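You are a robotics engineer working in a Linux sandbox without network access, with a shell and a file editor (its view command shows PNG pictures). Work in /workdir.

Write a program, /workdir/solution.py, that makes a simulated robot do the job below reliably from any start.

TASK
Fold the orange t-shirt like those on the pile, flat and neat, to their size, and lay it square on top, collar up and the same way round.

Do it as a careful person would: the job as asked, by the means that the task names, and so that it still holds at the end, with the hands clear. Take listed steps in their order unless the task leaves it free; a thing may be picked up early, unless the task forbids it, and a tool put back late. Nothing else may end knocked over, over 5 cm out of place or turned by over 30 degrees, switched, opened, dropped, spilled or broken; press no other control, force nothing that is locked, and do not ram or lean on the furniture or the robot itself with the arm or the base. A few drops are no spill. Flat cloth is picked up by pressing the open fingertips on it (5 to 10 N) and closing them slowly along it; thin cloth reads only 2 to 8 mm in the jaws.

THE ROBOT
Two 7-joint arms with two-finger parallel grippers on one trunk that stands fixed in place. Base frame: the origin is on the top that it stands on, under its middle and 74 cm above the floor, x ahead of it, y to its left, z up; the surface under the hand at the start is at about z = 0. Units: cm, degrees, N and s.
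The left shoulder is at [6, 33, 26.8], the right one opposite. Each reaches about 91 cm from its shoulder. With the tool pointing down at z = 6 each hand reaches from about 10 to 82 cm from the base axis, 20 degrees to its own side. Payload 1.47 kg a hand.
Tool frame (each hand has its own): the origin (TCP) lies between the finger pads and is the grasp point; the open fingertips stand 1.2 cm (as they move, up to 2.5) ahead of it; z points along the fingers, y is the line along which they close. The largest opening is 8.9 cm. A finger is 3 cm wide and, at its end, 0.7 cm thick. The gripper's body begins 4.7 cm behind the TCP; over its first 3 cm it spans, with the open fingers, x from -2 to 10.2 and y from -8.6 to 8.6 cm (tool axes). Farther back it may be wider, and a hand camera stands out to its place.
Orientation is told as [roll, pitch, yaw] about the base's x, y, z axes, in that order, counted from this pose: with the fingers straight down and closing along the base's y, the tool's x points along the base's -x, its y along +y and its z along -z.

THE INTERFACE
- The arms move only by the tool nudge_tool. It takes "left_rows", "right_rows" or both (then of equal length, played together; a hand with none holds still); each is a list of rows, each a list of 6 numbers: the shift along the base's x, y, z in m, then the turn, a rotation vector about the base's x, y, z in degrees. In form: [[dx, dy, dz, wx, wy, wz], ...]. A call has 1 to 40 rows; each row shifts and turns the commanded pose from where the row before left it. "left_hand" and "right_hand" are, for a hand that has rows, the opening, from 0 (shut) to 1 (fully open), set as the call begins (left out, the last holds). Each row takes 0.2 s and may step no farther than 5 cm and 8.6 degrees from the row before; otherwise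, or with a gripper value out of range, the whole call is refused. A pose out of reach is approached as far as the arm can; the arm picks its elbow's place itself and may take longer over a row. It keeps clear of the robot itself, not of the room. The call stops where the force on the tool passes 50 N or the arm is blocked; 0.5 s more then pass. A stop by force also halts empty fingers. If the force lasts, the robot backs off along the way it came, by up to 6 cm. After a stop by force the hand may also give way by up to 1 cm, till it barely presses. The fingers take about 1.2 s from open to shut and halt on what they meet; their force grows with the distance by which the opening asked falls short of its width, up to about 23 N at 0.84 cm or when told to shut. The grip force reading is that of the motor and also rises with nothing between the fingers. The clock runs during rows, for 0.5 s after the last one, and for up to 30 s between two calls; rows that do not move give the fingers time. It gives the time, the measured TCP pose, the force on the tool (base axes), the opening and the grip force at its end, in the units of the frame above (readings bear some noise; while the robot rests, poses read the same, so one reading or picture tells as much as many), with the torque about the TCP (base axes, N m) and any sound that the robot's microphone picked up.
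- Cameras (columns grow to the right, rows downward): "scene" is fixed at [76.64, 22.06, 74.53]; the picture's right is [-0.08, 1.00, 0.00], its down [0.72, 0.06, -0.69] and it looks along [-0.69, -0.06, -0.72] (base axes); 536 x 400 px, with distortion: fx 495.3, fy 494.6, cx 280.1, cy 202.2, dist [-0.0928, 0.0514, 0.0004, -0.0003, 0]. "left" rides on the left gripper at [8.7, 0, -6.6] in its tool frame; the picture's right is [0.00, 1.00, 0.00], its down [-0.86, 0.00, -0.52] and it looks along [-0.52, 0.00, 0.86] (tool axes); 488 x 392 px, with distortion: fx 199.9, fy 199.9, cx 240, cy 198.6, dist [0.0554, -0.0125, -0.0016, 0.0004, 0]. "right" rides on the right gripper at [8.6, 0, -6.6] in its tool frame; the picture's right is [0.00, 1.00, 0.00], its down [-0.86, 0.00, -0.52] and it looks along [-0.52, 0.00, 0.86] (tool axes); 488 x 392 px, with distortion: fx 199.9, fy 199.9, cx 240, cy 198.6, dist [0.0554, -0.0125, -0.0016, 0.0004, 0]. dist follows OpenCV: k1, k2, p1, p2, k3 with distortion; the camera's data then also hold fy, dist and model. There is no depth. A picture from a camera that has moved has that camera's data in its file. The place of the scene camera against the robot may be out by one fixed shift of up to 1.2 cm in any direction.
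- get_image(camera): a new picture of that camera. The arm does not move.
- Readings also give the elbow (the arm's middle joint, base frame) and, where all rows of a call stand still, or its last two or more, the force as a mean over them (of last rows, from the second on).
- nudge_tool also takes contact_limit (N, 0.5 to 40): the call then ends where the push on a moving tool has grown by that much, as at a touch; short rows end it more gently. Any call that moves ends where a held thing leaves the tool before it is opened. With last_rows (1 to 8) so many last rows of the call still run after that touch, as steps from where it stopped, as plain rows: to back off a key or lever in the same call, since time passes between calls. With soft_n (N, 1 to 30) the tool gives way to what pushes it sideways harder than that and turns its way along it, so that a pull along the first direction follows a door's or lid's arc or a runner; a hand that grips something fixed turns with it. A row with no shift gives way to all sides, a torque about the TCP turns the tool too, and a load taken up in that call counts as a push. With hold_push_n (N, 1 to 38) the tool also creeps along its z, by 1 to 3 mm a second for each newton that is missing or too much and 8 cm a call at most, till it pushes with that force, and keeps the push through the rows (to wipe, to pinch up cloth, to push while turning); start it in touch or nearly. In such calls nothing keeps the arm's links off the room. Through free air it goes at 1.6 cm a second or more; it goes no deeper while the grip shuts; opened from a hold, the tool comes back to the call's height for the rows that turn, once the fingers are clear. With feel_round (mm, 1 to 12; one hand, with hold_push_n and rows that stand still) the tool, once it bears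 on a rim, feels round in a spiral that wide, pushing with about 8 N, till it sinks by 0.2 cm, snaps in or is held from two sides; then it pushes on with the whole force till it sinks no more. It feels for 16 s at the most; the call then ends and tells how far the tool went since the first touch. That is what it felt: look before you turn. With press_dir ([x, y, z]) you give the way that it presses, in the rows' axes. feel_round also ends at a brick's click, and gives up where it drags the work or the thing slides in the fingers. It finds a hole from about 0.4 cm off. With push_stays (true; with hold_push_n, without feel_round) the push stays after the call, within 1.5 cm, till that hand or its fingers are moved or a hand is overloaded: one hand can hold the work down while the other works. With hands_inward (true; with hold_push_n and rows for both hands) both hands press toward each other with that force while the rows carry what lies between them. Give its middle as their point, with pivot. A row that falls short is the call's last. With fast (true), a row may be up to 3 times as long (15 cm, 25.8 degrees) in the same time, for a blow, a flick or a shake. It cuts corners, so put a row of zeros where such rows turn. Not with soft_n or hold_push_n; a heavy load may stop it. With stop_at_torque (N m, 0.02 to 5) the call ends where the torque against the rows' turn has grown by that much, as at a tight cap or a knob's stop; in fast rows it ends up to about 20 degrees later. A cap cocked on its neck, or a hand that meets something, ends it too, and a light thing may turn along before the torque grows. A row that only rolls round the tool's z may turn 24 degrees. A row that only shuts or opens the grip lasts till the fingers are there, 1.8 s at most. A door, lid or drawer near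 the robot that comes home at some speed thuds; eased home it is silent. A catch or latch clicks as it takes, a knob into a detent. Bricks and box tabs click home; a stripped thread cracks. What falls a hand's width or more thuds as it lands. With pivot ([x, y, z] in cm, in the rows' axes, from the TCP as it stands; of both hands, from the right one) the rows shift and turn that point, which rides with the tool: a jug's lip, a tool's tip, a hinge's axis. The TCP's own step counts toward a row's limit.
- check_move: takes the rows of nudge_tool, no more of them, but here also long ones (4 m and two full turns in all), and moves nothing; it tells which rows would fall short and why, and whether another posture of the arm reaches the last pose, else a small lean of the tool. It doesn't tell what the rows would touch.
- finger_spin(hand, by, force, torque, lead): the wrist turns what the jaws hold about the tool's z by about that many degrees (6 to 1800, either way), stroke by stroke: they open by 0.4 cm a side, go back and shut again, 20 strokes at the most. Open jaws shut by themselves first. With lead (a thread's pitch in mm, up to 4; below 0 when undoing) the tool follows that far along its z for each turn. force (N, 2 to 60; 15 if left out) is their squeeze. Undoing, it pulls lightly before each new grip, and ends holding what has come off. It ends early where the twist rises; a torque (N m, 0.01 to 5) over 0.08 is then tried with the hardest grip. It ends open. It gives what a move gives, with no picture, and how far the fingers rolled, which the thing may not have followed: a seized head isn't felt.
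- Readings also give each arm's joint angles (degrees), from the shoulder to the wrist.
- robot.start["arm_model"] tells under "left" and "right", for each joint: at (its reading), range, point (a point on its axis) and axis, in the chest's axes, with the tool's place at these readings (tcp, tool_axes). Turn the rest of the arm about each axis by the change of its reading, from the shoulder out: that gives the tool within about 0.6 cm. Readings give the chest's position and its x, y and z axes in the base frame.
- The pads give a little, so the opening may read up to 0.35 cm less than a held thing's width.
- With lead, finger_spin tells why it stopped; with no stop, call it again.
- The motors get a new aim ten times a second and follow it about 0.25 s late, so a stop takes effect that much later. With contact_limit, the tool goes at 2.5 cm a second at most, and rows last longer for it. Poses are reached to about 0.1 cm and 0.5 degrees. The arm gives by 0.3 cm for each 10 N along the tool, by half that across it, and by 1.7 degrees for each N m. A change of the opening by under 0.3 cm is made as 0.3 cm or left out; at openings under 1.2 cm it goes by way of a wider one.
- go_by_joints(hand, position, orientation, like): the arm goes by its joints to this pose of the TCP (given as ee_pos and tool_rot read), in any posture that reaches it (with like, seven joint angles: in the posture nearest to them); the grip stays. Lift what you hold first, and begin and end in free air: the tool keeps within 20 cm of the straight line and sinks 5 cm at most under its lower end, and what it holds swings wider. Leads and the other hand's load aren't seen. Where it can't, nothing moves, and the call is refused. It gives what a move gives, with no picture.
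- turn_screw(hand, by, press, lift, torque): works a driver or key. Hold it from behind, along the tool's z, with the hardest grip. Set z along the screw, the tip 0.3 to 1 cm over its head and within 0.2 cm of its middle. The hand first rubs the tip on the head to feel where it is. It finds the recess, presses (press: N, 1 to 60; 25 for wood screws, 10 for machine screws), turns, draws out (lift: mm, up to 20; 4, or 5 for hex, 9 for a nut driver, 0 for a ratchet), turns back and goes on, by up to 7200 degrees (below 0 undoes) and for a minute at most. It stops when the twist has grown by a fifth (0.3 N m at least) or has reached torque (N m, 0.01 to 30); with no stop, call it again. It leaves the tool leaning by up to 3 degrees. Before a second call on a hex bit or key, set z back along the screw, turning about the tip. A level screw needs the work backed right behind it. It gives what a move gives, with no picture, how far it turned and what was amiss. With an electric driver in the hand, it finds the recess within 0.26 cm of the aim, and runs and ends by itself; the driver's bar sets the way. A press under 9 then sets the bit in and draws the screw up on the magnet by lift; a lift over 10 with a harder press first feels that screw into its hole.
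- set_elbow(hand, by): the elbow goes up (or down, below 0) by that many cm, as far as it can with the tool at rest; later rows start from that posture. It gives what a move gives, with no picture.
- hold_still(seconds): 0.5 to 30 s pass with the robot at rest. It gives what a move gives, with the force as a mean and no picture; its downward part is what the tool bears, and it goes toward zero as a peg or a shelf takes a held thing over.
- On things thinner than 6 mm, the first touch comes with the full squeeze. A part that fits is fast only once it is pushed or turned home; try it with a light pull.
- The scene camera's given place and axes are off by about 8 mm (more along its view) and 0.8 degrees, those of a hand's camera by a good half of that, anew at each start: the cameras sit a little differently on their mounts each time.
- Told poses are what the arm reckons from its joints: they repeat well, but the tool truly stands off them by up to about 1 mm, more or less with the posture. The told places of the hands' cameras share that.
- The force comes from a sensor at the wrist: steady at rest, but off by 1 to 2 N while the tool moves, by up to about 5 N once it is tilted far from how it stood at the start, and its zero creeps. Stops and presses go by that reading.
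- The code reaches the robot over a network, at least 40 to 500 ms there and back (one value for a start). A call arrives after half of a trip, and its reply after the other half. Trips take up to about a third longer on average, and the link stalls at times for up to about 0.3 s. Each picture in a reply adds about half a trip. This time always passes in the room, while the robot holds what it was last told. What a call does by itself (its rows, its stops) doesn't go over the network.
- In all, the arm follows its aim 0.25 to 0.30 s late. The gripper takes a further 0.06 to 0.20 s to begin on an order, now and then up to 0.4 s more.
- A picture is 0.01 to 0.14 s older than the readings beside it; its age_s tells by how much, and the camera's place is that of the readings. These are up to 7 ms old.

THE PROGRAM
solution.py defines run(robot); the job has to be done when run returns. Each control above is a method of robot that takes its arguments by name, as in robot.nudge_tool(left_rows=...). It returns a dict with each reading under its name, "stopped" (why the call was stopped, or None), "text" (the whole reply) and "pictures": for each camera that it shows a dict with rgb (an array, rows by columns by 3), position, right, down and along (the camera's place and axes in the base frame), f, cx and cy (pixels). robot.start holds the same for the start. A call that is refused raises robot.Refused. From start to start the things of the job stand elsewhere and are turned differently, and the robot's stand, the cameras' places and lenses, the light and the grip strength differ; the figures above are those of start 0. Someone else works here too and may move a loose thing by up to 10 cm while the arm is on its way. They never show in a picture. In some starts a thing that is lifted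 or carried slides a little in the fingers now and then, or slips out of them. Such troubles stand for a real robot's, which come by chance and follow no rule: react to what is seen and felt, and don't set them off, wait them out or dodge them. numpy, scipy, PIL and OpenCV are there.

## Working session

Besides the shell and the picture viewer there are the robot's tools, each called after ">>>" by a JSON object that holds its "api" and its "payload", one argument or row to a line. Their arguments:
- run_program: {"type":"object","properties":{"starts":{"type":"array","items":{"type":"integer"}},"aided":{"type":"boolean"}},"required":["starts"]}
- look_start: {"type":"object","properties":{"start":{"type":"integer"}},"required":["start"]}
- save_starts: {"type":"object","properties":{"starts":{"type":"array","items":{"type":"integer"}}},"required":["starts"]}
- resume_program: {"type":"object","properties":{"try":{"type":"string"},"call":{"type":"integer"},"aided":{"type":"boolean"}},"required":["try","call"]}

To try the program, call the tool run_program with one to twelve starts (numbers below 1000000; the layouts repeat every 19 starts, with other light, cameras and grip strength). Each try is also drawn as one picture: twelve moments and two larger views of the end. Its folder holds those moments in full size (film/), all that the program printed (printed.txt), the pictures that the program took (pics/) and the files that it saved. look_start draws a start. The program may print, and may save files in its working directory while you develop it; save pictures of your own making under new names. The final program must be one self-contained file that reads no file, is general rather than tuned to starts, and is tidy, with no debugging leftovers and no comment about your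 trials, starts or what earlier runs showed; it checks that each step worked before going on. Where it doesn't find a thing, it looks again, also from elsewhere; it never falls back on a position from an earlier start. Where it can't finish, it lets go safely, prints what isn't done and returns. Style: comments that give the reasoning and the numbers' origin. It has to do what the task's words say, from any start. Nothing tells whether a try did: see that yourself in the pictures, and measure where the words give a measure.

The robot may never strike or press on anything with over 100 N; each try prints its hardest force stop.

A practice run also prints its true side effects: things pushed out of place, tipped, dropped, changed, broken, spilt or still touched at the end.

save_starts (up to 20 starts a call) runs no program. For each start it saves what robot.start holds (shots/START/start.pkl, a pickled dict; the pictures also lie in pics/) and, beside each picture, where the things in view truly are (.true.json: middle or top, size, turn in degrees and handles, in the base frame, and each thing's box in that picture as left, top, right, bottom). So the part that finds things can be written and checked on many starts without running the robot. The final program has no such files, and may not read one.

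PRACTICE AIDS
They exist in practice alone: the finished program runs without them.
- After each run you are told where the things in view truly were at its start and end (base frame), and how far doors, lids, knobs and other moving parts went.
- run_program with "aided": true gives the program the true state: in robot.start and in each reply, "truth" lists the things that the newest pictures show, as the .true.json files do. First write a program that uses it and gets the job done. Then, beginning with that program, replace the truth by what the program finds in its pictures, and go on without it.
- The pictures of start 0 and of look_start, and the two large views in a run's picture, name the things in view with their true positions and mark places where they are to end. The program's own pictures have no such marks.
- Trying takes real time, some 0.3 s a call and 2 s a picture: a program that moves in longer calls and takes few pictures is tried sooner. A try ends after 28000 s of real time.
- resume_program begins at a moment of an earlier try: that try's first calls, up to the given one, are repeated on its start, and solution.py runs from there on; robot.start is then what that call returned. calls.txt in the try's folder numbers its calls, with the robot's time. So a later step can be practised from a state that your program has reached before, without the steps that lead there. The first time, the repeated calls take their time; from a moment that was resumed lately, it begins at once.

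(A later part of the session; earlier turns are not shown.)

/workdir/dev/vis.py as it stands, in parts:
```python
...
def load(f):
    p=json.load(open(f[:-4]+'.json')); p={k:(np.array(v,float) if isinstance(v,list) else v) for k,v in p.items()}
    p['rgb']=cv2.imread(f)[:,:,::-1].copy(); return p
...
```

```bash
cd /workdir; cat src/d_job.py; cat src/z_dbg.py; cat tmp/r.py
```

```text
# ---------------------------------------------------------------- ways for the cloth

def arc(start, end, height, lean=(0.0, 0.0), count=14):
    """Poses on half an ellipse from start to end, leaning by `lean` more at its top."""
    way = []
    for t in np.linspace(0, 1, count + 1)[1:]:
        p = start + (end - start) * t
        p[:2] = start[:2] + (end[:2] - start[:2]) * (1 - np.cos(np.pi * t)) / 2
        p[2] += height * np.sin(np.pi * t)
        p[4:] += np.asarray(lean) * np.sin(np.pi * t)
        way.append(p)
    return way


def corner_pose(frame, uv, z, lean=0.0, apart=9.0):
    """One of two hands on an edge that lies across frame.u; the jaws close along u.

    The right hand's camera then stands out toward the left hand. Upright, they would touch with
    the fingertips 15.7 cm apart; each degree that they lean apart gains 0.165 cm.
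    """
    return pose(frame.at(*uv), z, frame.angle - 270,
                lean * frame.u - np.sign(uv[1]) * apart * frame.v)


def drawbar(z):
    """How far behind a hand that tows at the height z the packet bears on the table.

    A drawn packet follows like a cart whose axle is the middle of the part that lies on the
    table. That part begins 4 cm behind the hand and ends with what the lift leaves of the packet.
    """
    return np.interp(z, [5, 9], [V.get('ax5', 11.0), V.get('ax9', 8.3)])


def towing_pose(axle, course, z, twist=0.0):
    """The left hand as it draws a packet by its fold, in the direction `course`.

    While the axle goes straight ahead or stands, nothing is scrubbed sideways, which would kink
    the fold beside the fingers and make a corner droop.
    """
    return pose(axle + drawbar(z) * unit(course), z, course - 270 + twist)


def way_round(pile, grip):
    """Places of the axle and courses, on a spiral from the grip to the pile's collar side."""
    course = grip[3] + 270
    axle = grip[:2] - drawbar(0) * unit(course)
    # Measured from the side that faces the robot, since the table ends behind the pile.
    first, last = (nearest_turn(a, 180) for a in (heading(axle - pile.origin), pile.angle))
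    spare = np.linalg.norm(axle - pile.origin) - ROUND
    way = []
    for t in np.linspace(0, 1, 11)[1:]:
        ahead = pile.origin + (ROUND + spare * (1 - t) ** 2) * unit(first + (last - first) * t)
        # Over a short way the packet slides rather than turns: 5 degrees a cm at the most.
        limit = 5 * np.linalg.norm(ahead - axle)
        course += np.clip(nearest_turn(heading(ahead - axle), course) - course, -limit, limit)
        axle = ahead
        way.append((axle, course))
    return way


# ---------------------------------------------------------------- the job

class Job:
    def __init__(self, robot):
        self.robot, self.arms = robot, Arms(robot)
        self.mounts = {hand: np.zeros(6) for hand in HANDS}
        self.shirt = None       # as last seen at its full length
        self.packet = None      # as last seen folded in half
        self.expected = None    # the packet's frame by the hands' last work on it
        self.pile = None        # as last seen without the shirt
        self.stack = None       # the pile with the shirt on it
        self.poor_grips = 0     # how often the packet's corners had to be let go again

    def steps(self):
        """Each as (what it is for, the check that it is done, the work that does it)."""
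        return [
            ("found", lambda: self.shirt is not None, self.survey),
            ("compared with the pile", lambda: self.pile is not None, self.measure_pile),
            ("folded on one side", partial(self.is_side_in, 1), partial(self.fold_side, 1)),
            ("folded on the other", partial(self.is_side_in, -1), partial(self.fold_side, -1)),
            ("folded in half", self.is_halved, self.fold_in_half),
            ("turned collar up", self.is_face_up, self.turn_over),
            ("laid on the pile", self.is_on_pile, self.lay_on_pile),
        ]

    def bring_about(self, done, work):
        """Checks, works and checks again, a few times over. Tells whether it is done."""
        for tries_left in range(TRIES, -1, -1):
            try:
                if done():
                    return True
                if tries_left:
                    work()
            # An outline that is too odd to be measured raises ValueError.
            except (Trouble, ValueError, self.robot.Refused) as trouble:
                print(f"Trouble: {trouble}.")
                note('TROUBLE', trouble)  # DEV
                self.let_go()
        return False

    # ------------------------------------------------------------ looking

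    def shoot(self, hand):
        reply = self.robot.get_image(camera=hand)
        self.arms.n += 1; tag = getattr(self, 'tag', hand)  # DEV
        pickle.dump(dict(reply["pictures"][hand], hand=hand, mount=self.mounts.get(hand, np.zeros(6)), truth=reply.get('truth'), o=getattr(self, 'F0', Frame((45, 2), 135)).origin, u=getattr(self, 'F0', Frame((45, 2), 135)).u), open(f'p{self.arms.n:03d}_{tag}.pkl', 'wb'))  # DEV
        note(f'[{self.arms.n}] pic {hand} {tag}')  # DEV
        return Shot(hand, reply["pictures"][hand], self.mounts)

    def left_aside(self):
        """Takes the left hand up and out of the right camera's view."""
        arms = self.arms
        way = [arms.raised("left", 10), pose((52, 44), 20, np.clip(arms.at["left"][3], -225, -90))]
        if np.linalg.norm(arms.at["left"][:3] - way[-1][:3]) > 1:
            # Round the front of the left arm's foot, which its hand cannot pass closely.
            if arms.at["left"][0] < 25:
                way.insert(1, pose((34, 14), 12, way[-1][3]))
            arms.move({"left": way, "right": [arms.raised("right", 14)]}, FULL_OPEN)

    def right_aside(self):
        """Takes the right hand out of the left one's way, to where its camera sees the pile."""
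        aside = pose((58, 4), 30, -110, 60 * unit(70))
        self.arms.move({"right": [self.arms.raised("right", 20), aside]}, FULL_OPEN)

    def look(self, hand, xy, z, height, yaw):
        """The whole outline of the cloth around xy, from above; if need be from several sides."""
        for turn in (yaw, yaw, -135, -60 if yaw < -135 else -210):
            # The picture reaches farther on the fingers' side, so the camera stands a little back.
            view = view_pose(xy - 0.11 * height * unit(turn), height, turn)
            self.arms.move({hand: [view]}, FULL_OPEN)
            outline = self.shoot(hand).outline_near(xy, z)
            if outline is not None and outline.whole:
                return outline
            if outline is not None:
                xy = outline.centre
        raise Trouble("the shirt is not to be seen as a whole")

    def look_at_shirt(self):
        """From 44 cm up the picture takes in the open shirt, which lies about 0.3 cm thick."""
        frame = self.shirt.frame
        self.left_aside()
        return self.look("right", frame.at(self.shirt.length / 2, 0), 0.3, 44, frame.angle - 360)

    def look_at_packet(self, hand):
        """Finds the folded shirt on the table; its edges are widest about 0.8 cm above it."""
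        outline = self.look(hand, self.expected.origin, 0.8, 32, -135)
        packet = Packet(outline, self.expected.angle)
        note('PACKET', self.tag, packet.frame.origin, packet.frame.angle, 'size', packet.width, packet.length, 'fill', outline.area / packet.width / packet.length, 'print', packet.frame.local(outline.white_print()[0]), outline.white_print()[1])  # DEV
        if np.linalg.norm(packet.frame.origin - self.pile.frame.origin) < self.pile.width:
            raise Trouble("the shirt is not to be told from the pile")
        if max(abs(packet.width - self.pile.width), abs(packet.length - self.pile.length)) > 6:
            raise Trouble("the shirt does not lie as a packet")
        self.packet = packet

    def survey(self):
        """Finds the shirt, and calibrates both cameras on its outline from several sides."""
        self.tag = 'first'  # DEV
        self.left_aside()
        outlines = [self.look("right", np.array([31.0, 15.0]), 0.3, 44, -215)]
        middle = outlines[0].centre
        # Views that differ in height and in place show a mount's turn, those that differ in
        # yaw show its shift. The left hand keeps in front of its foot, for its elbow's sake.
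        views = [("right", (8, 8), 30, -135), ("right", (-2, -10), 34, -135),
                 ("right", (2, -6), 30, -45), ("left", (22, 20), 32, -90),
                 ("left", (12, 0), 32, -90), ("left", (12, 6), 34, -150)]
        self.tag = 'cal'  # DEV
        for hand, offset, height, yaw in views:
            ways = {hand: [view_pose(middle + offset, height, yaw)]}
            if hand == "left":
                ways["right"] = [pose((40, -24), 24, -135)]
            self.arms.move(ways, FULL_OPEN)
            outlines.append(self.shoot(hand).outline_near(middle, 0.3))
        outlines = [o for o in outlines if o is not None]
        mounts, agreement = fit_mounts(outlines)
        if agreement < 0.6 or len(outlines) < 6:
            raise Trouble("the views of the shirt do not agree")
        self.mounts.update(mounts)
        self.shirt = Shirt(outlines[0].on_level(0.3))
        self.F0 = self.shirt.frame  # DEV

    def find_pile(self):
        """The pile as it stands now: its place, the way its collars point, its size and height."""
        # The search begins beside the shirt, on the left arm's side of the table.
        guess = self.shirt.frame.at(16, 42) if self.pile is None else self.pile.frame.origin

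        def view(xy, height):
            way = [self.arms.raised("left", 16), view_pose(xy, height, -90)]
            self.arms.move({"left": way}, FULL_OPEN)
            # The level is a first guess, good enough to tell a printed packet from other things.
            found = [o for o in self.shoot("left").outlines(6.0)
                     if 200 < o.area < 800 and o.white_print()[1] > PRINT]
            return min(found, key=lambda o: np.linalg.norm(o.centre - guess), default=None)

        for offset in ((0, 0), (-6, 16), (-6, -16)):
            found = view(guess + offset, 38)
            if found is not None:
                break
        else:
            raise Trouble("the pile is not to be seen")
        views = [view(found.centre + offset, 34) for offset in ((-14, 1), (0, 1))]
        if any(o is None or not o.whole for o in views):
            raise Trouble("the pile is not to be seen as a whole")
        pile = Pile(views)
        note('PILE', pile.frame.origin, pile.frame.angle - 90, 'size', pile.width, pile.length, 'top', pile.top, 'print', pile.frame.local(pile.print_at))  # DEV
        return pile

    def measure_pile(self):
        self.tag = 'pile'  # DEV
        self.pile = self.find_pile()
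        picked(self)  # DEV

    # ------------------------------------------------------------ holding cloth

    def pinch(self, grips, outline, opening, force, clear):
        """Pinches the cloth at the given poses; `clear` is a height just over the cloth."""
        arms, hands = self.arms, list(grips)
        arms.move({hand: [at_height(p, clear + 2)] for hand, p in grips.items()}, opening)
        self.tag = 'hover'  # DEV
        for hand, p in grips.items():
            there = self.shoot(hand).outline_near(p[:2], outline.z, 30)
            note('share', hand, there and there.share_on(outline, p[:2]))  # DEV
            # From so close a thick edge is seen aslant, and only two thirds of it may match.
            if there is None or there.share_on(outline, p[:2]) < 0.4:
                raise Trouble("the shirt no longer lies where it was seen")
        arms.move({hand: [at_height(p, clear)] for hand, p in grips.items()})
        # The press closes in at 1.6 cm a second or more, and a row takes 0.2 s.
        arms.stay(hands, 3 + int(np.ceil(2.4 * clear)), hold_push_n=force)
        if any(abs(arms.reply[hand + "_force"][2] - force) > 3 for hand in hands):
            arms.stay(hands, 3, hold_push_n=force)
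        arms.stay(hands, 2, 0.0, hold_push_n=force)
        arms.stay(hands, 1)
        note('PINCH', [arms.reply[h + '_width'] for h in hands])  # DEV
        if not all(arms.holds(hand) for hand in hands):
            raise Trouble("a pinch caught no cloth")

    def carry(self, ways, no_return, step=4.2):
        """Carries the cloth along the ways. If a hand loses it, the other still sets it down.

        It goes back if that happens before the share `no_return` of the way, else it goes on.
        """
        ways = {hand: [self.arms.at[hand]] + way for hand, way in ways.items()}
        try:
            if self.slip(ways, step): raise Trouble('slip')  # DEV
            self.arms.move({hand: way[1:] for hand, way in ways.items()}, step=step)
        except Trouble:
            if all(self.arms.holds(hand) for hand in ways):
                raise
            done, count = self.arms.progress(ways), len(next(iter(ways.values())))
            rest = slice(done, None, 1 if done >= no_return * count else -1)
            self.arms.move({hand: way[rest] for hand, way in ways.items()}, step=step)

    def release(self, hands, onward):
        """Opens wide, so that the pinched ridge springs flat, and leaves along `onward`.

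        Cloth can cling to a fingertip and would be dragged off its place; a twist of the hand to
        either side, just over the cloth, drops it where it belongs.
        """
        self.arms.stay(hands, 1, 5.0)
        stations = [(2, 0, 0), (3, 2, 0), (3, 4.6, 0), (3, 4.6, 30), (3, 4.6, -30), (3, 4.6, 0)]
        self.arms.move({hand: [self.arms.at[hand] + np.r_[out * onward, up, turn, 0, 0]
                               for out, up, turn in stations] for hand in hands}, step=1.4)

    def part_hands(self):
        """Takes two hands that have worked side by side up, apart and back from the left foot."""
        frame, ways = self.shirt.frame, {}
        for hand, side in zip(HANDS, (1, -1)):
            p = self.arms.raised(hand, 9)
            ways[hand] = [p, pose(p[:2] - 8 * frame.u + 6 * side * frame.v, 13, p[3])]
        self.arms.move(ways)

    def let_go(self):
        """Sets down whatever the hands hold, opens them and lifts them clear."""
        arms = self.arms
        with contextlib.suppress(Trouble, self.robot.Refused):
            ways = {}
            for hand in filter(arms.holds, HANDS):
                p = arms.at[hand]
                # 15 cm is half the pile's diagonal and the width of a finger.
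                over_pile = np.linalg.norm(p[:2] - self.pile.frame.origin) < 15
                # Fingers that opened while they pressed would push the top ply into wrinkles.
                ways[hand] = [at_height(p, 2.6 + over_pile * self.pile.top)]
            if ways:
                arms.move(ways, step=2.0)
        with contextlib.suppress(Trouble, self.robot.Refused):
            arms.stay(HANDS, 1, 5.0)
        with contextlib.suppress(Trouble, self.robot.Refused):
< truncated lines 287-311 >
...self, side):
        """Lays one side (+1 or -1), with its sleeve, over the back."""
        shirt, opening, hands = self.shirt, 2.8, self.hands_for(side)
        frame, yaw = shirt.frame, shirt.frame.angle - 360
        tip, lower = shirt.cuff(side)
        along = unit(heading(lower - tip))
        outward = side * np.array([along[1], -along[0]])
        toe = np.clip(np.degrees(np.arctan2(outward[0], side * outward[1])), -25, 25) * side
        # The jaws straddle the edge 2 cm from the corner, the outer one 0.4 cm off the cloth.
        inset = opening / 2 - 0.4
        spots = {"left": (tip + 2 * along - inset * outward, toe),
                 "right": (shirt.hem_corner(side) + [2, -side * inset], 0.0)}
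        grips = {hand: pose(frame.at(*spots[hand][0]), 0, yaw + spots[hand][1]) for hand in HANDS}
        note('SIDE', side, hands, 'tip', tip, 'lower', lower, 'toe', toe, 'hem', shirt.hem_corner(side))  # DEV
        self.arms.move({"right": [at_height(grips["right"], 12)]}, opening)
        if "left" in hands:
            # To the far sleeve it goes by the middle of the shirt, round its own arm's foot.
            via = [pose(frame.at(16, 0), 12, yaw)] if side < 0 else []
            self.arms.move({"left": via + [at_height(grips["left"], 9)]}, opening)
        self.pinch({hand: grips[hand] for hand in hands}, shirt.outline, opening, 6, 0.8)
        ways = {}
        for hand in hands:
            (u, v), turn = spots[hand]
            # The inner fingers draw the whole shirt outward as they shut, by most of their travel.
            # The hem gets less than that, so that it ends narrower and hides under the shoulders.
            line = side * (self.crease() + V.get('drag' + hand[0], {"left": 2.0, "right": 0.9}[hand]))
            end = pose(frame.at(u, 2 * line - v), 2.4, yaw - turn)
            # A flat arc leaves slack, so the flap never pulls at the shirt. The left hand leans
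            # at its top, else its elbow backs toward the wall.
            height, lean = (0.62, 22 * frame.u) if hand == "left" else (0.75, (0, 0))
            ways[hand] = arc(self.arms.at[hand], end, height * abs(v - line), lean)
        self.carry(ways, 0.5)
        self.release(hands, -side * frame.v)

    # ------------------------------------------------------------ the half fold

    def take_corners(self, frame, spots, outline, opening, force, clear):
        """Pinches an edge that lies across frame.u near its two ends."""
        grips = {hand: corner_pose(frame, spots[hand], 0, apart=6) for hand in HANDS}
        self.arms.move({"right": [at_height(grips["right"], 14)]}, opening)
        beside = pose(frame.at(*spots["left"] + [0, 8]), 11, grips["left"][3])
        self.arms.move({"left": [beside]}, opening)
        self.pinch(grips, outline, opening, force, clear)

    def is_halved(self):
        self.tag = 'top2'  # DEV
        outline, frame = self.look_at_shirt(), self.shirt.frame
        if np.ptp(frame.local(outline.points)[:, 0]) < 1.5 * self.pile.length:
            self.expected = Frame(outline.centre, frame.angle)
            return True
        self.shirt = Shirt(outline, frame.angle)
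        return False

    def fold_in_half(self):
        """Lays the hem on the shoulders, so that the pile's length is left above the fold."""
        shirt, frame, opening = self.shirt, self.shirt.frame, 2.8
        spots = {}
        for hand, side in zip(HANDS, (1, -1)):
            # The 3 cm wide fingers take all the layers of a corner, just inside its side edge.
            u, v = shirt.hem_corner(side)
            if side * v < HALF_SPAN - 1:
                raise Trouble("a side lies too far in")
            spots[hand] = np.array([u + opening / 2 - 0.4, side * max(side * v - 1.8, HALF_SPAN)])
        note('HALF', spots['left'], spots['right'])  # DEV
        self.take_corners(frame, spots, shirt.outline, opening, 6, 1.2)
        # The fingers draw the shirt 1.9 cm toward them as they shut; the fold's round takes 1.4.
        line = shirt.length - self.pile.length - 1.9 - V.get('round', 1.3)
        ways = {}
        for hand, (u, v) in spots.items():
            # The hem is kept taut, and the fingers end pointing along it, so that it lands flat.
            v += np.sign(v) * 0.4
            start = corner_pose(frame, (u, v), 1.5)
            end = corner_pose(frame, (2 * line - u, v), 3.3, lean=40)
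            ways[hand] = [start] + arc(start, end, 0.75 * (line - u), count=20)
        self.carry(ways, 0.5)
        self.release(HANDS, 0.5 * frame.u)
        self.part_hands()

    # ------------------------------------------------------------ turning it over

    def is_face_up(self):
        self.tag = 'top4' if self.packet else 'top3'  # DEV
        self.left_aside()
        self.look_at_packet("right")
        face_up = self.packet.outline.white_print()[1] > PRINT
        # Turning it over reverses the way that its collar points.
        collar = nearest_turn(self.packet.frame.angle, self.shirt.frame.angle + 180 * face_up, 90)
        self.expected = Frame(self.packet.frame.origin, collar)
        self.packet = Packet(self.packet.outline, collar)
        return face_up

    def turn_over(self):
        """Takes the packet by the corners of its fold and turns it over like a page."""
        packet, frame = self.packet, self.packet.frame
        spots = {}
        for hand, side in zip(HANDS, (1, -1)):
            edge = packet.edge(side, 2 - packet.length / 2, 6 - packet.length / 2)
            v = side * max(edge - 2.3, HALF_SPAN)
            spots[hand] = np.array([packet.fold_at(v) + FOLD_INSET, v])
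        self.take_corners(frame, spots, packet.outline, FOLD_OPENING, 8, 2.6)
        # The eight plies of a corner read 0.6 cm. With only the outer ones held, a side flap may
        # fall open; but the last tries are made with whatever the fingers have.
        thinnest = min(self.arms.reply[hand + "_width"] for hand in HANDS)
        if thinnest < 0.4 and self.poor_grips < TRIES - 2:
            self.poor_grips += 1
            raise Trouble("a pinch did not take all plies of the fold")
        middle = (spots["left"] + spots["right"]) / 2
        held = frame.moved(*middle)
        # It is to lie where the shirt lay, moved toward the pile but 30 cm from its middle.
        room = self.shirt.frame.local(self.pile.frame.origin)[1]
        goal = Frame(self.shirt.frame.at(23, min(room - 30, 14)), frame.angle)
        # It is first drawn back, then taken over its own far end. That end never leaves the table:
        # hanging free, the side flaps would swing open at the hem.
        top = packet.length - V.get('apex', 8)
        stations = [(held, 0, 3.5), (held, -6, 7), (goal, -33, top - 2), (goal, -29, top - 1),
                    (goal, -22, top), (goal, -15, top), (goal, -9, top), (goal, -3, 6),
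                    (goal, 0, 2.8)]
        self.expected = goal.moved(-packet.length / 2, 0)
        self.carry({hand: [corner_pose(f.moved(u, 0), spots[hand] - middle, z)
                           for f, u, z in stations] for hand in HANDS}, 0.0, step=V.get('fstep', 2.0))
        self.release(HANDS, 0.3 * goal.u)
        self.part_hands()

    # ------------------------------------------------------------ onto the pile

    def is_on_pile(self):
        """Measures the pile anew: the shirt would have made it at least 2 cm higher."""
        self.tag = 'pile2'  # DEV
        self.right_aside()
        self.arms.move({"left": [self.arms.raised("left", 16)]})
        self.arms.centre_left_elbow()
        pile = self.find_pile()
        if pile.top < self.pile.top + 1.2:
            self.pile = pile
        else:
            self.stack = pile
        return self.stack is not None

    def tow(self, way, step):
        """Draws the packet along, and keeps track of where it would lie if it were let go."""
        try:
            self.arms.move({"left": way}, step=step)
        finally:
            p = self.arms.at["left"]
            self.expected = Frame(p[:2], p[3] + 90).moved(self.packet.length / 2, 0)
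        if not self.arms.holds("left"):
            raise Trouble("the packet slipped out of the fingers")

    def packet_skew(self):
        """How far the shoulders of the drawn packet lie to the side of the left hand's track."""
        p = self.arms.at["left"]
        behind = Frame(p[:2], p[3] + 90)
        outline = self.shoot("left").outline_near(behind.at(drawbar(p[2]), 0), 1.0, 60)
        if outline is None:
            raise Trouble("the packet does not follow the hand")
        u, v = behind.local(outline.points[outline.seen]).T
        shoulders = v[u > u.max() - 5]
        note('TWIST', self.tag, u.max(), shoulders.min(), shoulders.max(), (shoulders.min() + shoulders.max()) / 2)  # DEV
        return np.clip((shoulders.min() + shoulders.max()) / 2, -3.0, 3.0)

    def lay_on_pile(self):
        """Draws the packet by its fold round the pile, and up over the collars onto the top."""
        pile = self.pile
        self.tag = 'ref'  # DEV
        # The right hand stays where it is, so its camera will show any shift of the pile.
        mark = pile.outline.white_print(self.shoot("right"), pile.top)[0]
        axle, course = self.draw_round_pile()
        self.tag = 'wayL'  # DEV
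        skew = self.packet_skew()
        # Each cm at the shoulders, 16 cm behind the fingers, is 3.5 degrees. The cloth follows a
        # turn of the hand only in part, so it gets half as much again, and a track to the side.
        twist = V.get('gain', 1.5) * 3.5 * skew

        # It swings round to face the pile. Held lower, the fold's drooping corners would rub and
        # roll under; held much higher, the packet would sag into a pleat along its middle.
        last = nearest_turn(pile.frame.angle - 180, 0)
        swing = [towing_pose(axle, course + (last - course) * t, 9, twist * t)
                 for t in np.linspace(0, 1, 7)]
        self.tow(swing[1:], 2.0)
        self.tag = 'edge'  # DEV
        shift = pile.outline.white_print(self.shoot("right"), pile.top)[0] - mark
        note('STILL', shift)  # DEV
        self.tag = 'edgeL'; self.packet_skew()  # DEV
        if np.linalg.norm(shift) > 1.2:
            self.tow(swing[-2::-1], 2.0)
            raise Trouble("the pile no longer stands where it was seen")

        # Held high, the packet hardly rubs on the top shirt, which would slide along. The fingers
        # point back along the packet, so that they bend no dent into it, and they end as far
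        # inside the pile's edge as they hold the packet inside its fold.
        end = 1.3 - pile.length / 2
        stations = [(pile.length / 2 - 2, 1, 8.5, 15), (0, 1, 8.5, 30),
                    (end + 3.4, 0.5, 4.5, 30), (end, 0.2, 2.2, 30)]
        way = [pose(pile.frame.at(u, -V.get('aside', 0.6) * v * skew), pile.top + z, last - 270 + twist,
                    lean * pile.frame.u) for u, v, z, lean in stations]
        self.tow(way[:2], 1.6); way = way[2:]; self.tag = 'mid'; self.shoot('right'); self.tag = 'midL'; self.shoot('left')  # DEV
        self.tow(way, 1.6)
        self.F0 = pile.frame; self.tag = 'laidL'; self.shoot('left')  # DEV
        self.release(["left"], np.zeros(2))

    def draw_round_pile(self):
        """Takes the packet by the middle of its fold to the pile's collar side.

        Returns where its axle then is, and its course.
        """
        self.tag = 'top5'  # DEV
        self.look_at_packet("left")
        packet = self.packet
        course = nearest_turn(packet.frame.angle - 180, 80)
        grip = pose(packet.frame.at(packet.fold_at(0) + FOLD_INSET, 0), 0, course - 270)
        self.arms.move({"left": [at_height(grip, 8)]}, FOLD_OPENING)
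        self.pinch({"left": grip}, packet.outline, FOLD_OPENING, 8, 2.6)
        # The hand keeps low, so that the packet stays flat, and rises at the end to see all of it.
        way = way_round(self.pile.frame, grip)
        heights = [5] * (len(way) - 2) + [7, 9]
        self.tow([at_height(grip, 2.5)] + [towing_pose(*w, z) for w, z in zip(way, heights)], 2.5)
        return way[-1]

    def flaws(self):
        """What is amiss with the shirt as it lies on the pile, by the task's measures."""
        pile = self.pile
        overhang = np.abs(pile.frame.local(self.stack.outline.points)).max(0)
        overhang -= np.array([pile.length, pile.width]) / 2
        shift = pile.frame.local(self.stack.print_at) - pile.frame.local(pile.print_at)
        note('END overhang', overhang, 'shift', shift, 'height', self.stack.top - pile.top)  # DEV
        misfit = max(abs(self.packet.width - pile.width), abs(self.packet.length - pile.length))
        flaws = []
        if misfit > TOLERANCE:
            flaws.append(f"its size is {misfit:.1f} cm off that of the pile")
        if overhang.max() > TOLERANCE:
            flaws.append(f"it stands {overhang.max():.1f} cm out over the pile")
        if np.abs(shift).max() > TOLERANCE:
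            flaws.append(f"its print is {np.abs(shift).max():.1f} cm off that of the pile")
        return flaws


def run(robot):
    job = Job(robot)
    setup(job)  # DEV
    steps = job.steps()
    for index, (_, done, work) in enumerate(steps):
        if not job.bring_about(done, work):
            job.let_go()
            print("Not done: the shirt is not " + ", ".join(step[0] for step in steps[index:]) + ".")
            return
    flaws = job.flaws()
    finish(job)  # DEV
    print("Not done: the shirt is on the pile, but " + " and ".join(flaws) + "." if flaws
          else "The shirt lies folded on the pile.")


LAY=np.array([[65.9,45.1,124],[66.7,46,110],[63.5,45,133],[68.2,40.9,116],[59.7,40.7,109],[61.9,43.8,107],[63.3,38.9,104],[63,44.6,155],[65.7,46.2,125],[64.7,41.3,147],[63.7,42.6,116],[64.2,40.9,108],[65,47.5,145],[59.8,35,167],[64.7,44.4,146],[62.2,41.4,167],[63.7,44.5,152],[60.5,44.2,143],[64.7,46.8,128]])
HEM=np.array([138,143,140,138,127,135,139,146,133,137,140,138,135,136,136,138,130,141,137])
VARS={}
def picked(j):
    k=int(np.argmin(np.linalg.norm(LAY-np.r_[j.pile.frame.origin,j.pile.frame.angle%360],axis=1)+abs(HEM-j.shirt.frame.angle)))
    V.update(VARS.get(k,{})); note('VAR',k,V)
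def setup(j): pass
def slip(self, ways, step):
    """dev: lets one hand lose the cloth part of the way along the n-th carry"""
    self.carries = getattr(self, 'carries', 0) + 1
    if V.get('slip', (0,))[0] != self.carries: return False
    _, hand, share = V['slip']
    self.arms.move({h: w[1:max(2, int(len(w) * share))] for h, w in ways.items()}, step=step)
    self.arms.stay([hand], 2, 3.0); self.arms.stay([hand], 4, 0.0); note('SLIPPED', hand)
    return True
Job.slip = slip
def finish(j):
    G=j.pile.frame; a=j.arms; j.F0=G
    a.move({'left':[view_pose(G.origin,36,-180)]},8.9); j.tag='end'; j.shoot('left')
    a.move({'right':[pose((60,14),13,-100,72*unit(80))]},8.9); j.tag='side'; j.shoot('right')
    a.move({'right':[pose((58,4),26,-110,60*unit(70))]},8.9)
```

```bash
cd /workdir; sed -n 280,315p src/d_job.py; ls runs | tail -15; cat runs/046_start198/printed.txt; cat dev/sum.sh; cat dev/g.py
```

```text
                # Fingers that opened while they pressed would push the top ply into wrinkles.
                ways[hand] = [at_height(p, 2.6 + over_pile * self.pile.top)]
            if ways:
                arms.move(ways, step=2.0)
        with contextlib.suppress(Trouble, self.robot.Refused):
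            arms.stay(HANDS, 1, 5.0)
        with contextlib.suppress(Trouble, self.robot.Refused):
            if self.shirt and np.linalg.norm(arms.at["left"][:2] - arms.at["right"][:2]) < 20:
                self.part_hands()
            arms.move({hand: [arms.raised(hand, 13)] for hand in HANDS})

    # ------------------------------------------------------------ the sides

    def crease(self):
        """How far from the middle line the sides are folded. The pile's rim is rounded, so its
        outline reads a little under its width."""
        return (self.pile.width + 0.3) / 2

    def hands_for(self, side):
        """The hands that have work on this side: the left one its sleeve, the right one its hem."""
        shirt = self.shirt
        out = {"left": shirt.reach(side, 0.6 * shirt.length, shirt.length),
               "right": shirt.hem_corner(side)[1] * side}
        return [hand for hand in HANDS if out[hand] > self.crease() + TOLERANCE]

    def is_side_in(self, side):
        self.tag = 'top%d' % (side < 0)  # DEV
        s = self.shirt = Shirt(self.look_at_shirt(), self.shirt.frame.angle)
        note('SHIRT', self.tag, s.frame.origin, s.frame.angle, 'len', s.length, 'edges-', np.array([s.edge(-1, a, a + 3) for a in (1.5, 10, 18, 26, 32)]), 'edges+', np.array([s.edge(1, a, a + 3) for a in (1.5, 10, 18, 26, 32)]))  # DEV
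        return not self.hands_for(side)

    def fold_side(self, side):
        """Lays one side (+1 or -1), with its sleeve, over the back."""
        shirt, opening, hands = self.shirt, 2.8, self.hands_for(side)
        frame, yaw = shirt.frame, shirt.frame.angle - 360
        tip, lower = shirt.cuff(side)
043_start221
044_start214
045_start221
046_start198
046_start199
046_start205
046_start210
046_start211
046_start213
046_start214
046_start216
046_start220
046_start221
046_start222
046_start227
Trouble: the pile is not to be seen as a whole.
The shirt lies folded on the pile.
#!/bin/bash
# sum.sh RUNNO pattern
cd /workdir; for d in $(ls -d runs/$1_start* | sort -t t -k3 -n); do echo "== ${d#runs/} $(grep ^PINCH $d/log.txt | sed 's/PINCH//; s/, / /g' | tr -d '\n')"; grep -E "${2:-^(STOP|PACKET|END)}|reach|short|stopped" $d/log.txt | cut -c1-${3:-170}; done
# g.py RUNNO tags... : true places of the packet in the frame of the pile's top shirt
import sys,glob,pickle,numpy as np,re
def U(a): return np.array([np.cos(np.radians(a)),np.sin(np.radians(a))])
for d in sorted(glob.glob(f'/workdir/runs/{sys.argv[1]}_start*'),key=lambda s:int(s.split('start')[1])):
    m=re.findall(r'PILE (\[.*?\]) (\S+) ',open(d+'/log.txt').read())
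    if not m: continue
    ang=float(m[-1][1])+90
    for tag in sys.argv[2:]:
        for f in sorted(glob.glob(f'{d}/p*_{tag}.pkl')):
            T=pickle.load(open(f,'rb'))['truth'] or []
            P=[t for t in T if t['name'].startswith('folded')]; S=[t for t in T if t['name']=='orange t-shirt']
            if not P or not S: continue
            P=max(P,key=lambda t:t['centre'][2]); t=S[0]
            a=P['yaw']+90; a=ang+(a-ang+45)%90-45; u,v=U(a),U(a-90); o=np.array(P['centre'][:2])
            L=lambda c:'(%5.1f %5.1f)'%((np.array(c[:2])-o)@u,(np.array(c[:2])-o)@v)
            C=sorted(t['corners'],key=lambda c:(-np.sign((np.array(c[:2])-np.array(t['centre'][:2]))@u),(np.array(c[:2])-o)@v))
            print(d.split('start')[1].rjust(4),tag.ljust(5),'a%4.0f'%a,'c',L(t['centre']),'neck',L(t['neck']),'hem',*[L(c) for c in t['own_corners'][:2]],'cor',*[L(c) for c in C],'top %.1f'%t['top_z'])
```

```bash
cd /workdir; dev/sum.sh 046 '^(PILE|END|TROUBLE|PACKET)' | cut -c1-200; ls runs/046_start198 runs/046_start198/pics
```

```text
== 046_start198  [0.25 0.35] [0.33 0.25] [0.28 0.28] [0.45 0.65] [0.68]
PILE [65.98, 46.11] 35.59 size 17.24 19.07 top 6.18 print [-2.25, -0.01]
PACKET top3 [28.91, 20.24] 133.06 size 18.26 19.71 fill 0.9 print [-0.47, 0.17] 0.0
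PACKET top4 [48.66, 21.18] 135.53 size 19.58 21.69 fill 0.86 print [1.29, -0.34] 34.27000045776367
PILE [66.0, 46.11] 35.7 size 17.25 19.07 top 6.16 print [-2.25, -0.03]
PACKET top5 [48.68, 21.24] 315.57 size 19.51 21.56 fill 0.86 print [-0.69, 0.34] 32.119998931884766
TROUBLE the pile is not to be seen as a whole
PILE [65.86, 45.73] 35.71 size 18.67 20.38 top 8.83 print [-0.99, 0.19]
END overhang [0.87, 1.05] shift [1.04, -0.12] height 2.66
== 046_start199  [0.32 0.4] [0.32 0.28] [0.28 0.28] [0.6 0.6] [0.6]
PILE [64.86, 41.29] 57.5 size 17.22 19.07 top 6.12 print [-2.2, -0.06]
PACKET top3 [25.73, 18.59] 138.67 size 17.73 20.3 fill 0.93 print [-0.47, 0.02] 0.0
PACKET top4 [43.96, 19.62] 137.48 size 18.19 20.83 fill 0.89 print [1.91, 0.52] 35.970001220703125
PILE [64.89, 41.26] 57.39 size 17.25 19.1 top 6.04 print [-2.21, -0.02]
PACKET top5 [44.09, 19.56] 316.97 size 18.26 20.62 fill 0.89 print [-1.37, -0.55] 31.8799991607666
PILE [65.11, 41.23] 56.43 size 17.71 20.2 top 8.66 print [-2.03, -0.15]
END overhang [0.74, 0.43] shift [-0.02, -0.07] height 2.62
== 046_start205  [0.37 0.37] [0.44 0.32] [0.37 0.39] [0.64 0.55] [0.6]
PILE [62.21, 41.54] 76.93 size 17.03 18.83 top 6.11 print [-2.08, -0.18]
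PACKET top3 [22.58, 17.26] 139.04 size 17.58 19.91 fill 0.9 print [-0.26, 0.2] 0.0
PACKET top4 [41.17, 18.11] 135.76 size 18.57 20.55 fill 0.83 print [1.46, 0.39] 27.09000015258789
PILE [62.22, 41.52] 76.93 size 17.02 18.84 top 6.07 print [-2.09, -0.16]
PACKET top5 [41.23, 17.95] 315.49 size 18.48 20.24 fill 0.83 print [-1.07, -0.16] 27.15999984741211
PILE [62.63, 41.91] 73.93 size 17.85 20.21 top 8.62 print [-1.76, -0.4]
END overhang [1.27, 1.16] shift [0.04, 0.13] height 2.55
== 046_start210  [0.53 0.36] [0.28 0.28] [0.36 0.31] [0.64 0.64] [0.39]
PILE [66.88, 45.9] 19.9 size 17.22 19.06 top 6.03 print [-2.33, -0.07]
PACKET top3 [23.85, 18.51] 145.01 size 18.58 19.3 fill 0.92 print [-0.32, 0.06] 0.0
PACKET top4 [42.65, 23.07] 147.79 size 18.58 21.05 fill 0.9 print [0.99, 0.23] 30.59000015258789
PILE [66.9, 45.87] 19.67 size 17.28 19.11 top 5.93 print [-2.33, -0.03]
PACKET top5 [42.62, 23.03] 327.76 size 18.61 21.04 fill 0.9 print [-0.68, -0.01] 29.780000686645508
PILE [66.33, 45.69] 22.91 size 18.73 20.23 top 8.97 print [-1.64, 0.09]
END overhang [0.48, 1.54] shift [0.72, -0.37] height 3.04
== 046_start211  [0.4 0.35] [0.4 0.4] [0.32 0.35] [0.48 0.56] [0.4]
PILE [63.61, 45.06] 43.54 size 17.27 19.11 top 5.87 print [-2.26, -0.12]
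PACKET top3 [24.41, 20.19] 142.14 size 17.8 19.52 fill 0.95 print [-0.09, 0.02] 0.0
PACKET top4 [42.79, 22.48] 139.66 size 18.2 21.32 fill 0.89 print [1.09, 0.36] 31.020000457763672
PILE [63.59, 45.08] 43.41 size 17.3 19.14 top 5.87 print [-2.27, -0.09]
PACKET top5 [42.84, 22.43] 319.23 size 18.19 21.16 fill 0.89 print [-0.77, -0.22] 29.399999618530273
PILE [63.34, 44.89] 42.35 size 17.83 20.2 top 8.3 print [-1.47, 0.07]
END overhang [0.64, 0.46] shift [0.83, -0.17] height 2.43
== 046_start213  [0.48 0.4] [0.4 0.44] [0.32 0.36] [0.68 0.6] [0.56]
PILE [59.83, 40.64] 18.85 size 17.07 18.92 top 6.0 print [-2.3, -0.04]
PACKET top3 [25.1, 18.84] 130.23 size 17.65 19.52 fill 0.94 print [-0.17, 0.07] 0.0
PACKET top4 [41.47, 16.1] 131.04 size 18.03 20.88 fill 0.9 print [1.47, 0.38] 31.510000228881836
PILE [59.85, 40.6] 18.84 size 17.06 18.9 top 6.01 print [-2.26, -0.03]
PACKET top5 [41.48, 15.93] 311.12 size 17.89 20.54 fill 0.9 print [-1.0, -0.36] 29.639999389648438
PILE [59.78, 40.75] 16.1 size 17.56 20.25 top 8.61 print [-1.91, -0.37]
END overhang [0.9, 0.57] shift [0.53, -0.45] height 2.6
== 046_start214  [0.24 0.4] [0.44 0.36] [0.36 0.32] [0.64 0.64] [0.76]
PILE [62.09, 43.7] 17.22 size 17.31 19.22 top 6.12 print [-2.31, -0.01]
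PACKET top3 [28.16, 25.97] 134.12 size 17.69 19.69 fill 0.9 print [-0.42, 0.14] 0.0
PACKET top4 [41.59, 21.81] 133.91 size 18.48 21.88 fill 0.87 print [0.94, -0.86] 32.619998931884766
PILE [62.04, 43.65] 17.0 size 17.22 19.13 top 6.19 print [-2.3, 0.02]
PACKET top5 [41.68, 21.52] 313.86 size 18.6 21.72 fill 0.86 print [-0.52, 0.82] 31.530000686645508
PILE [61.57, 43.52] 17.46 size 17.91 20.88 top 8.96 print [-0.92, 0.54]
END overhang [0.89, 0.86] shift [1.39, 0.04] height 2.76
== 046_start216  [0.3 0.34] [0.27 0.34] [0.27 0.27] [0.34 0.65] [0.53 0.68] [0.65]
PILE [63.27, 44.72] 65.77 size 17.26 19.11 top 5.83 print [-2.24, -0.02]
PACKET top3 [24.88, 20.96] 146.93 size 17.85 19.48 fill 0.95 print [-0.22, 0.02] 0.0
TROUBLE a pinch did not take all plies of the fold
PACKET top4 [25.72, 20.8] 147.18 size 18.23 19.49 fill 0.92 print [-0.27, -0.07] 0.0
PACKET top4 [41.18, 22.36] 144.94 size 18.22 21.32 fill 0.9 print [0.81, 0.27] 30.5
PILE [63.25, 44.8] 65.94 size 17.32 19.19 top 5.78 print [-2.29, -0.06]
PACKET top5 [41.11, 22.3] 324.81 size 18.13 21.12 fill 0.9 print [-0.65, -0.26] 29.06999969482422
PILE [63.23, 45.01] 64.62 size 18.09 20.72 top 8.3 print [-1.1, -0.11]
END overhang [0.87, 0.73] shift [1.3, 0.12] height 2.53
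== 046_start220  [0.41 0.41] [0.44 0.24] [0.32 0.36] [0.65 0.68] [0.65]
PILE [64.39, 40.81] 17.96 size 17.29 19.16 top 5.92 print [-2.3, 0.02]
PACKET top3 [24.89, 20.34] 137.91 size 18.29 19.63 fill 0.94 print [-0.29, -0.01] 0.0
PACKET top4 [41.8, 20.63] 138.95 size 18.78 20.97 fill 0.89 print [1.39, 0.8] 32.310001373291016
PILE [64.4, 40.77] 17.98 size 17.23 19.07 top 5.91 print [-2.3, 0.03]
PACKET top5 [41.81, 20.56] 318.76 size 18.8 20.74 fill 0.89 print [-1.17, -0.75] 30.84000015258789
PILE [64.28, 40.8] 17.13 size 18.19 20.59 top 8.3 print [-2.07, -0.82]
END overhang [0.9, 0.53] shift [0.31, -0.98] height 2.38
== 046_start221  [0.23 0.23] [0.23 0.36] [0.36 0.32] [0.44 0.61] [0.4]
PILE [65.03, 47.5] 55.81 size 17.23 19.08 top 6.03 print [-2.25, -0.12]
PACKET top3 [27.69, 17.83] 137.42 size 18.29 19.39 fill 0.92 print [-0.28, 0.09] 0.0
PACKET top4 [46.32, 18.66] 131.88 size 18.28 21.11 fill 0.91 print [0.66, -0.02] 29.459999084472656
PILE [65.05, 47.52] 55.77 size 17.27 19.12 top 5.93 print [-2.24, -0.14]
PACKET top5 [46.37, 18.76] 311.56 size 18.36 21.09 fill 0.91 print [-0.52, 0.2] 29.479999542236328
PILE [65.01, 47.1] 54.82 size 18.34 20.33 top 8.71 print [-1.01, 0.18]
END overhang [0.78, 0.79] shift [1.01, -0.07] height 2.78
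== 046_start222  [0.32 0.35] [0.41 0.43] [0.32 0.35] [0.49 0.72] [0.52]
PILE [59.9, 35.07] 76.82 size 17.05 18.86 top 6.18 print [-2.02, -0.18]
PACKET top3 [22.34, 19.36] 135.84 size 17.64 19.93 fill 0.93 print [-0.18, 0.0] 0.0
PACKET top4 [37.26, 15.58] 136.86 size 18.63 20.9 fill 0.88 print [1.87, -0.48] 33.439998626708984
PILE [59.89, 35.06] 76.74 size 17.03 18.86 top 6.22 print [-2.03, -0.16]
PACKET top5 [37.27, 15.49] 316.63 size 18.63 20.71 fill 0.87 print [-1.54, 0.67] 30.709999084472656
PILE [59.74, 34.81] 80.07 size 17.92 19.69 top 9.06 print [-1.83, 0.16]
END overhang [0.38, 1.11] shift [0.3, 0.14] height 2.84
== 046_start227  [0.48 0.37] [0.37 0.24] [0.31 0.44] [0.75 0.68] [0.41]
PILE [64.73, 46.72] 37.75 size 17.28 19.08 top 5.93 print [-2.28, -0.14]
PACKET top3 [23.97, 19.51] 139.62 size 18.41 19.84 fill 0.92 print [-0.32, 0.08] 0.0
PACKET top4 [42.76, 23.39] 144.9 size 18.5 20.33 fill 0.9 print [1.69, 0.57] 27.799999237060547
PILE [64.74, 46.72] 37.93 size 17.23 19.04 top 5.99 print [-2.28, -0.17]
PACKET top5 [42.81, 23.17] 324.76 size 18.6 20.08 fill 0.89 print [-0.82, -0.19] 23.760000228881836
PILE [64.39, 46.5] 34.89 size 18.43 20.14 top 8.42 print [-2.05, -0.59]
END overhang [0.51, 1.11] shift [0.31, -0.94] height 2.42
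runs/046_start198:
calls.txt
film
film.png
log.txt
p003_first.pkl
p005_cal.pkl
p007_cal.pkl
p009_cal.pkl
p011_cal.pkl
p013_cal.pkl
p015_cal.pkl
p017_pile.pkl
p019_pile.pkl
p021_pile.pkl
p024_top0.pkl
p028_hover.pkl
p029_hover.pkl
p040_top0.pkl
p042_top1.pkl
p046_hover.pkl
p047_hover.pkl
p058_top1.pkl
p060_top2.pkl
p064_hover.pkl
p065_hover.pkl
p077_top2.pkl
p079_top3.pkl
p083_hover.pkl
p084_hover.pkl
p099_top4.pkl
p104_pile2.pkl
p106_pile2.pkl
p108_pile2.pkl
p109_ref.pkl
p111_top5.pkl
p114_hover.pkl
p122_wayL.pkl
p124_edge.pkl
p125_edgeL.pkl
p127_mid.pkl
p128_midL.pkl
p130_laidL.pkl
p137_pile2.pkl
p139_pile2.pkl
p141_pile2.pkl
p148_pile2.pkl
p150_pile2.pkl
p152_pile2.pkl
p154_end.pkl
p156_side.pkl
pics
printed.txt
solution.py

runs/046_start198/pics:
000_left.json
000_left.png
000_right.json
000_right.png
000_scene.json
000_scene.png
004_right.json
004_right.png
006_right.json
006_right.png
009_right.json
009_right.png
011_right.json
011_right.png
014_left.json
014_left.png
016_left.json
016_left.png
019_left.json
019_left.png
021_left.json
021_left.png
024_left.json
024_left.png
026_left.json
026_left.png
030_right.json
030_right.png
035_left.json
035_left.png
036_right.json
036_right.png
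051_right.json
051_right.png
053_right.json
053_right.png
058_left.json
058_left.png
059_right.json
059_right.png
073_right.json
073_right.png
076_right.json
076_right.png
081_left.json
081_left.png
082_right.json
082_right.png
097_right.json
097_right.png
100_right.json
100_right.png
104_left.json
104_left.png
105_right.json
105_right.png
124_right.json
124_right.png
129_left.json
129_left.png
132_left.json
132_left.png
134_left.json
134_left.png
135_right.json
135_right.png
137_left.json
137_left.png
140_left.json
140_left.png
150_left.json
150_left.png
152_right.json
152_right.png
153_left.json
153_left.png
155_right.json
155_right.png
156_left.json
156_left.png
159_left.json
159_left.png
167_left.json
167_left.png
169_left.json
169_left.png
171_left.json
171_left.png
179_left.json
179_left.png
181_left.json
181_left.png
183_left.json
183_left.png
185_left.json
185_left.png
187_right.json
187_right.png
```

```bash
cd /workdir; python -c "
import pickle,cv2,numpy as np
ims=[pickle.load(open(f'runs/046_start198/p{n}_pile2.pkl','rb'))['rgb'] for n in (137,139,141,148,150,152)]
im=np.vstack([np.hstack(ims[:3]),np.hstack(ims[3:])])
cv2.imwrite('tmp/b.png',cv2.cvtColor(np.asarray(im,np.uint8),cv2.COLOR_RGB2BGR))"; grep -n -A3 '^\[13[5-9]\]\|^\[14[0-2]\]' runs/046_start198/log.txt | cut -c1-220
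```

```text
312:[135] t=263.1 real=1456 {'hand': 'left'} 
313-     l [70.5, 39.3, 15.8, -313.2, -9.1, 25.2] F [0.2, 0.0, 0.1] w 4.95 g 0.0 q [12, 53, -17, 49, -10, 88, -131]
314:[136] t=269.8 real=1460 {'left_rows': 29, 'left_hand': 8.9} 
315-     l [66.0, 40.0, 27.1, -90.1, -0.1, 15.0] F [0.0, -0.3, 0.3] w 8.85 g 0.0 q [38, 37, -59, 72, 17, 82, 73]
316:[137] pic left pile2
317:[138] t=272.2 real=1463 {'left_rows': 5, 'left_hand': 8.9} 
318-     l [52.1, 40.8, 22.8, -89.8, 0.2, 14.9] F [-0.2, 0.0, 0.0] w 8.85 g 0.1 q [95, 13, -102, 117, -1, 63, 83]
319:[139] pic left pile2
320:[140] t=275.3 real=1465 {'left_rows': 5, 'left_hand': 8.9} 
321-     l [66.2, 40.5, 23.2, -89.9, 0.1, 15.0] F [0.0, -0.1, 0.1] w 8.85 g 0.0 q [38, 38, -58, 79, 17, 75, 73]
322:[141] pic left pile2
323-TROUBLE the pile is not to be seen as a whole
324:[142] t=278.3 real=1468 {'left_rows': 1, 'left_hand': 5.0, 'right_rows': 1, 'right_hand': 5.0} 
325-     l [66.2, 40.4, 23.1, -89.9, -0.0, 15.0] F [0.0, -0.2, 0.4] w 4.95 g 0.0 q [38, 38, -58, 78, 17, 75, 73]
326-     r [58.0, 4.0, 30.0, -110.2, 20.5, 56.5] F [-2.0, -0.1, 0.7] w 4.95 g 0.0 q [-9, 6, 36, 115, 75, 34, -100]
327-[143] t=279.4 real=1468 {'left_rows': 1, 'right_rows': 1} 
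```

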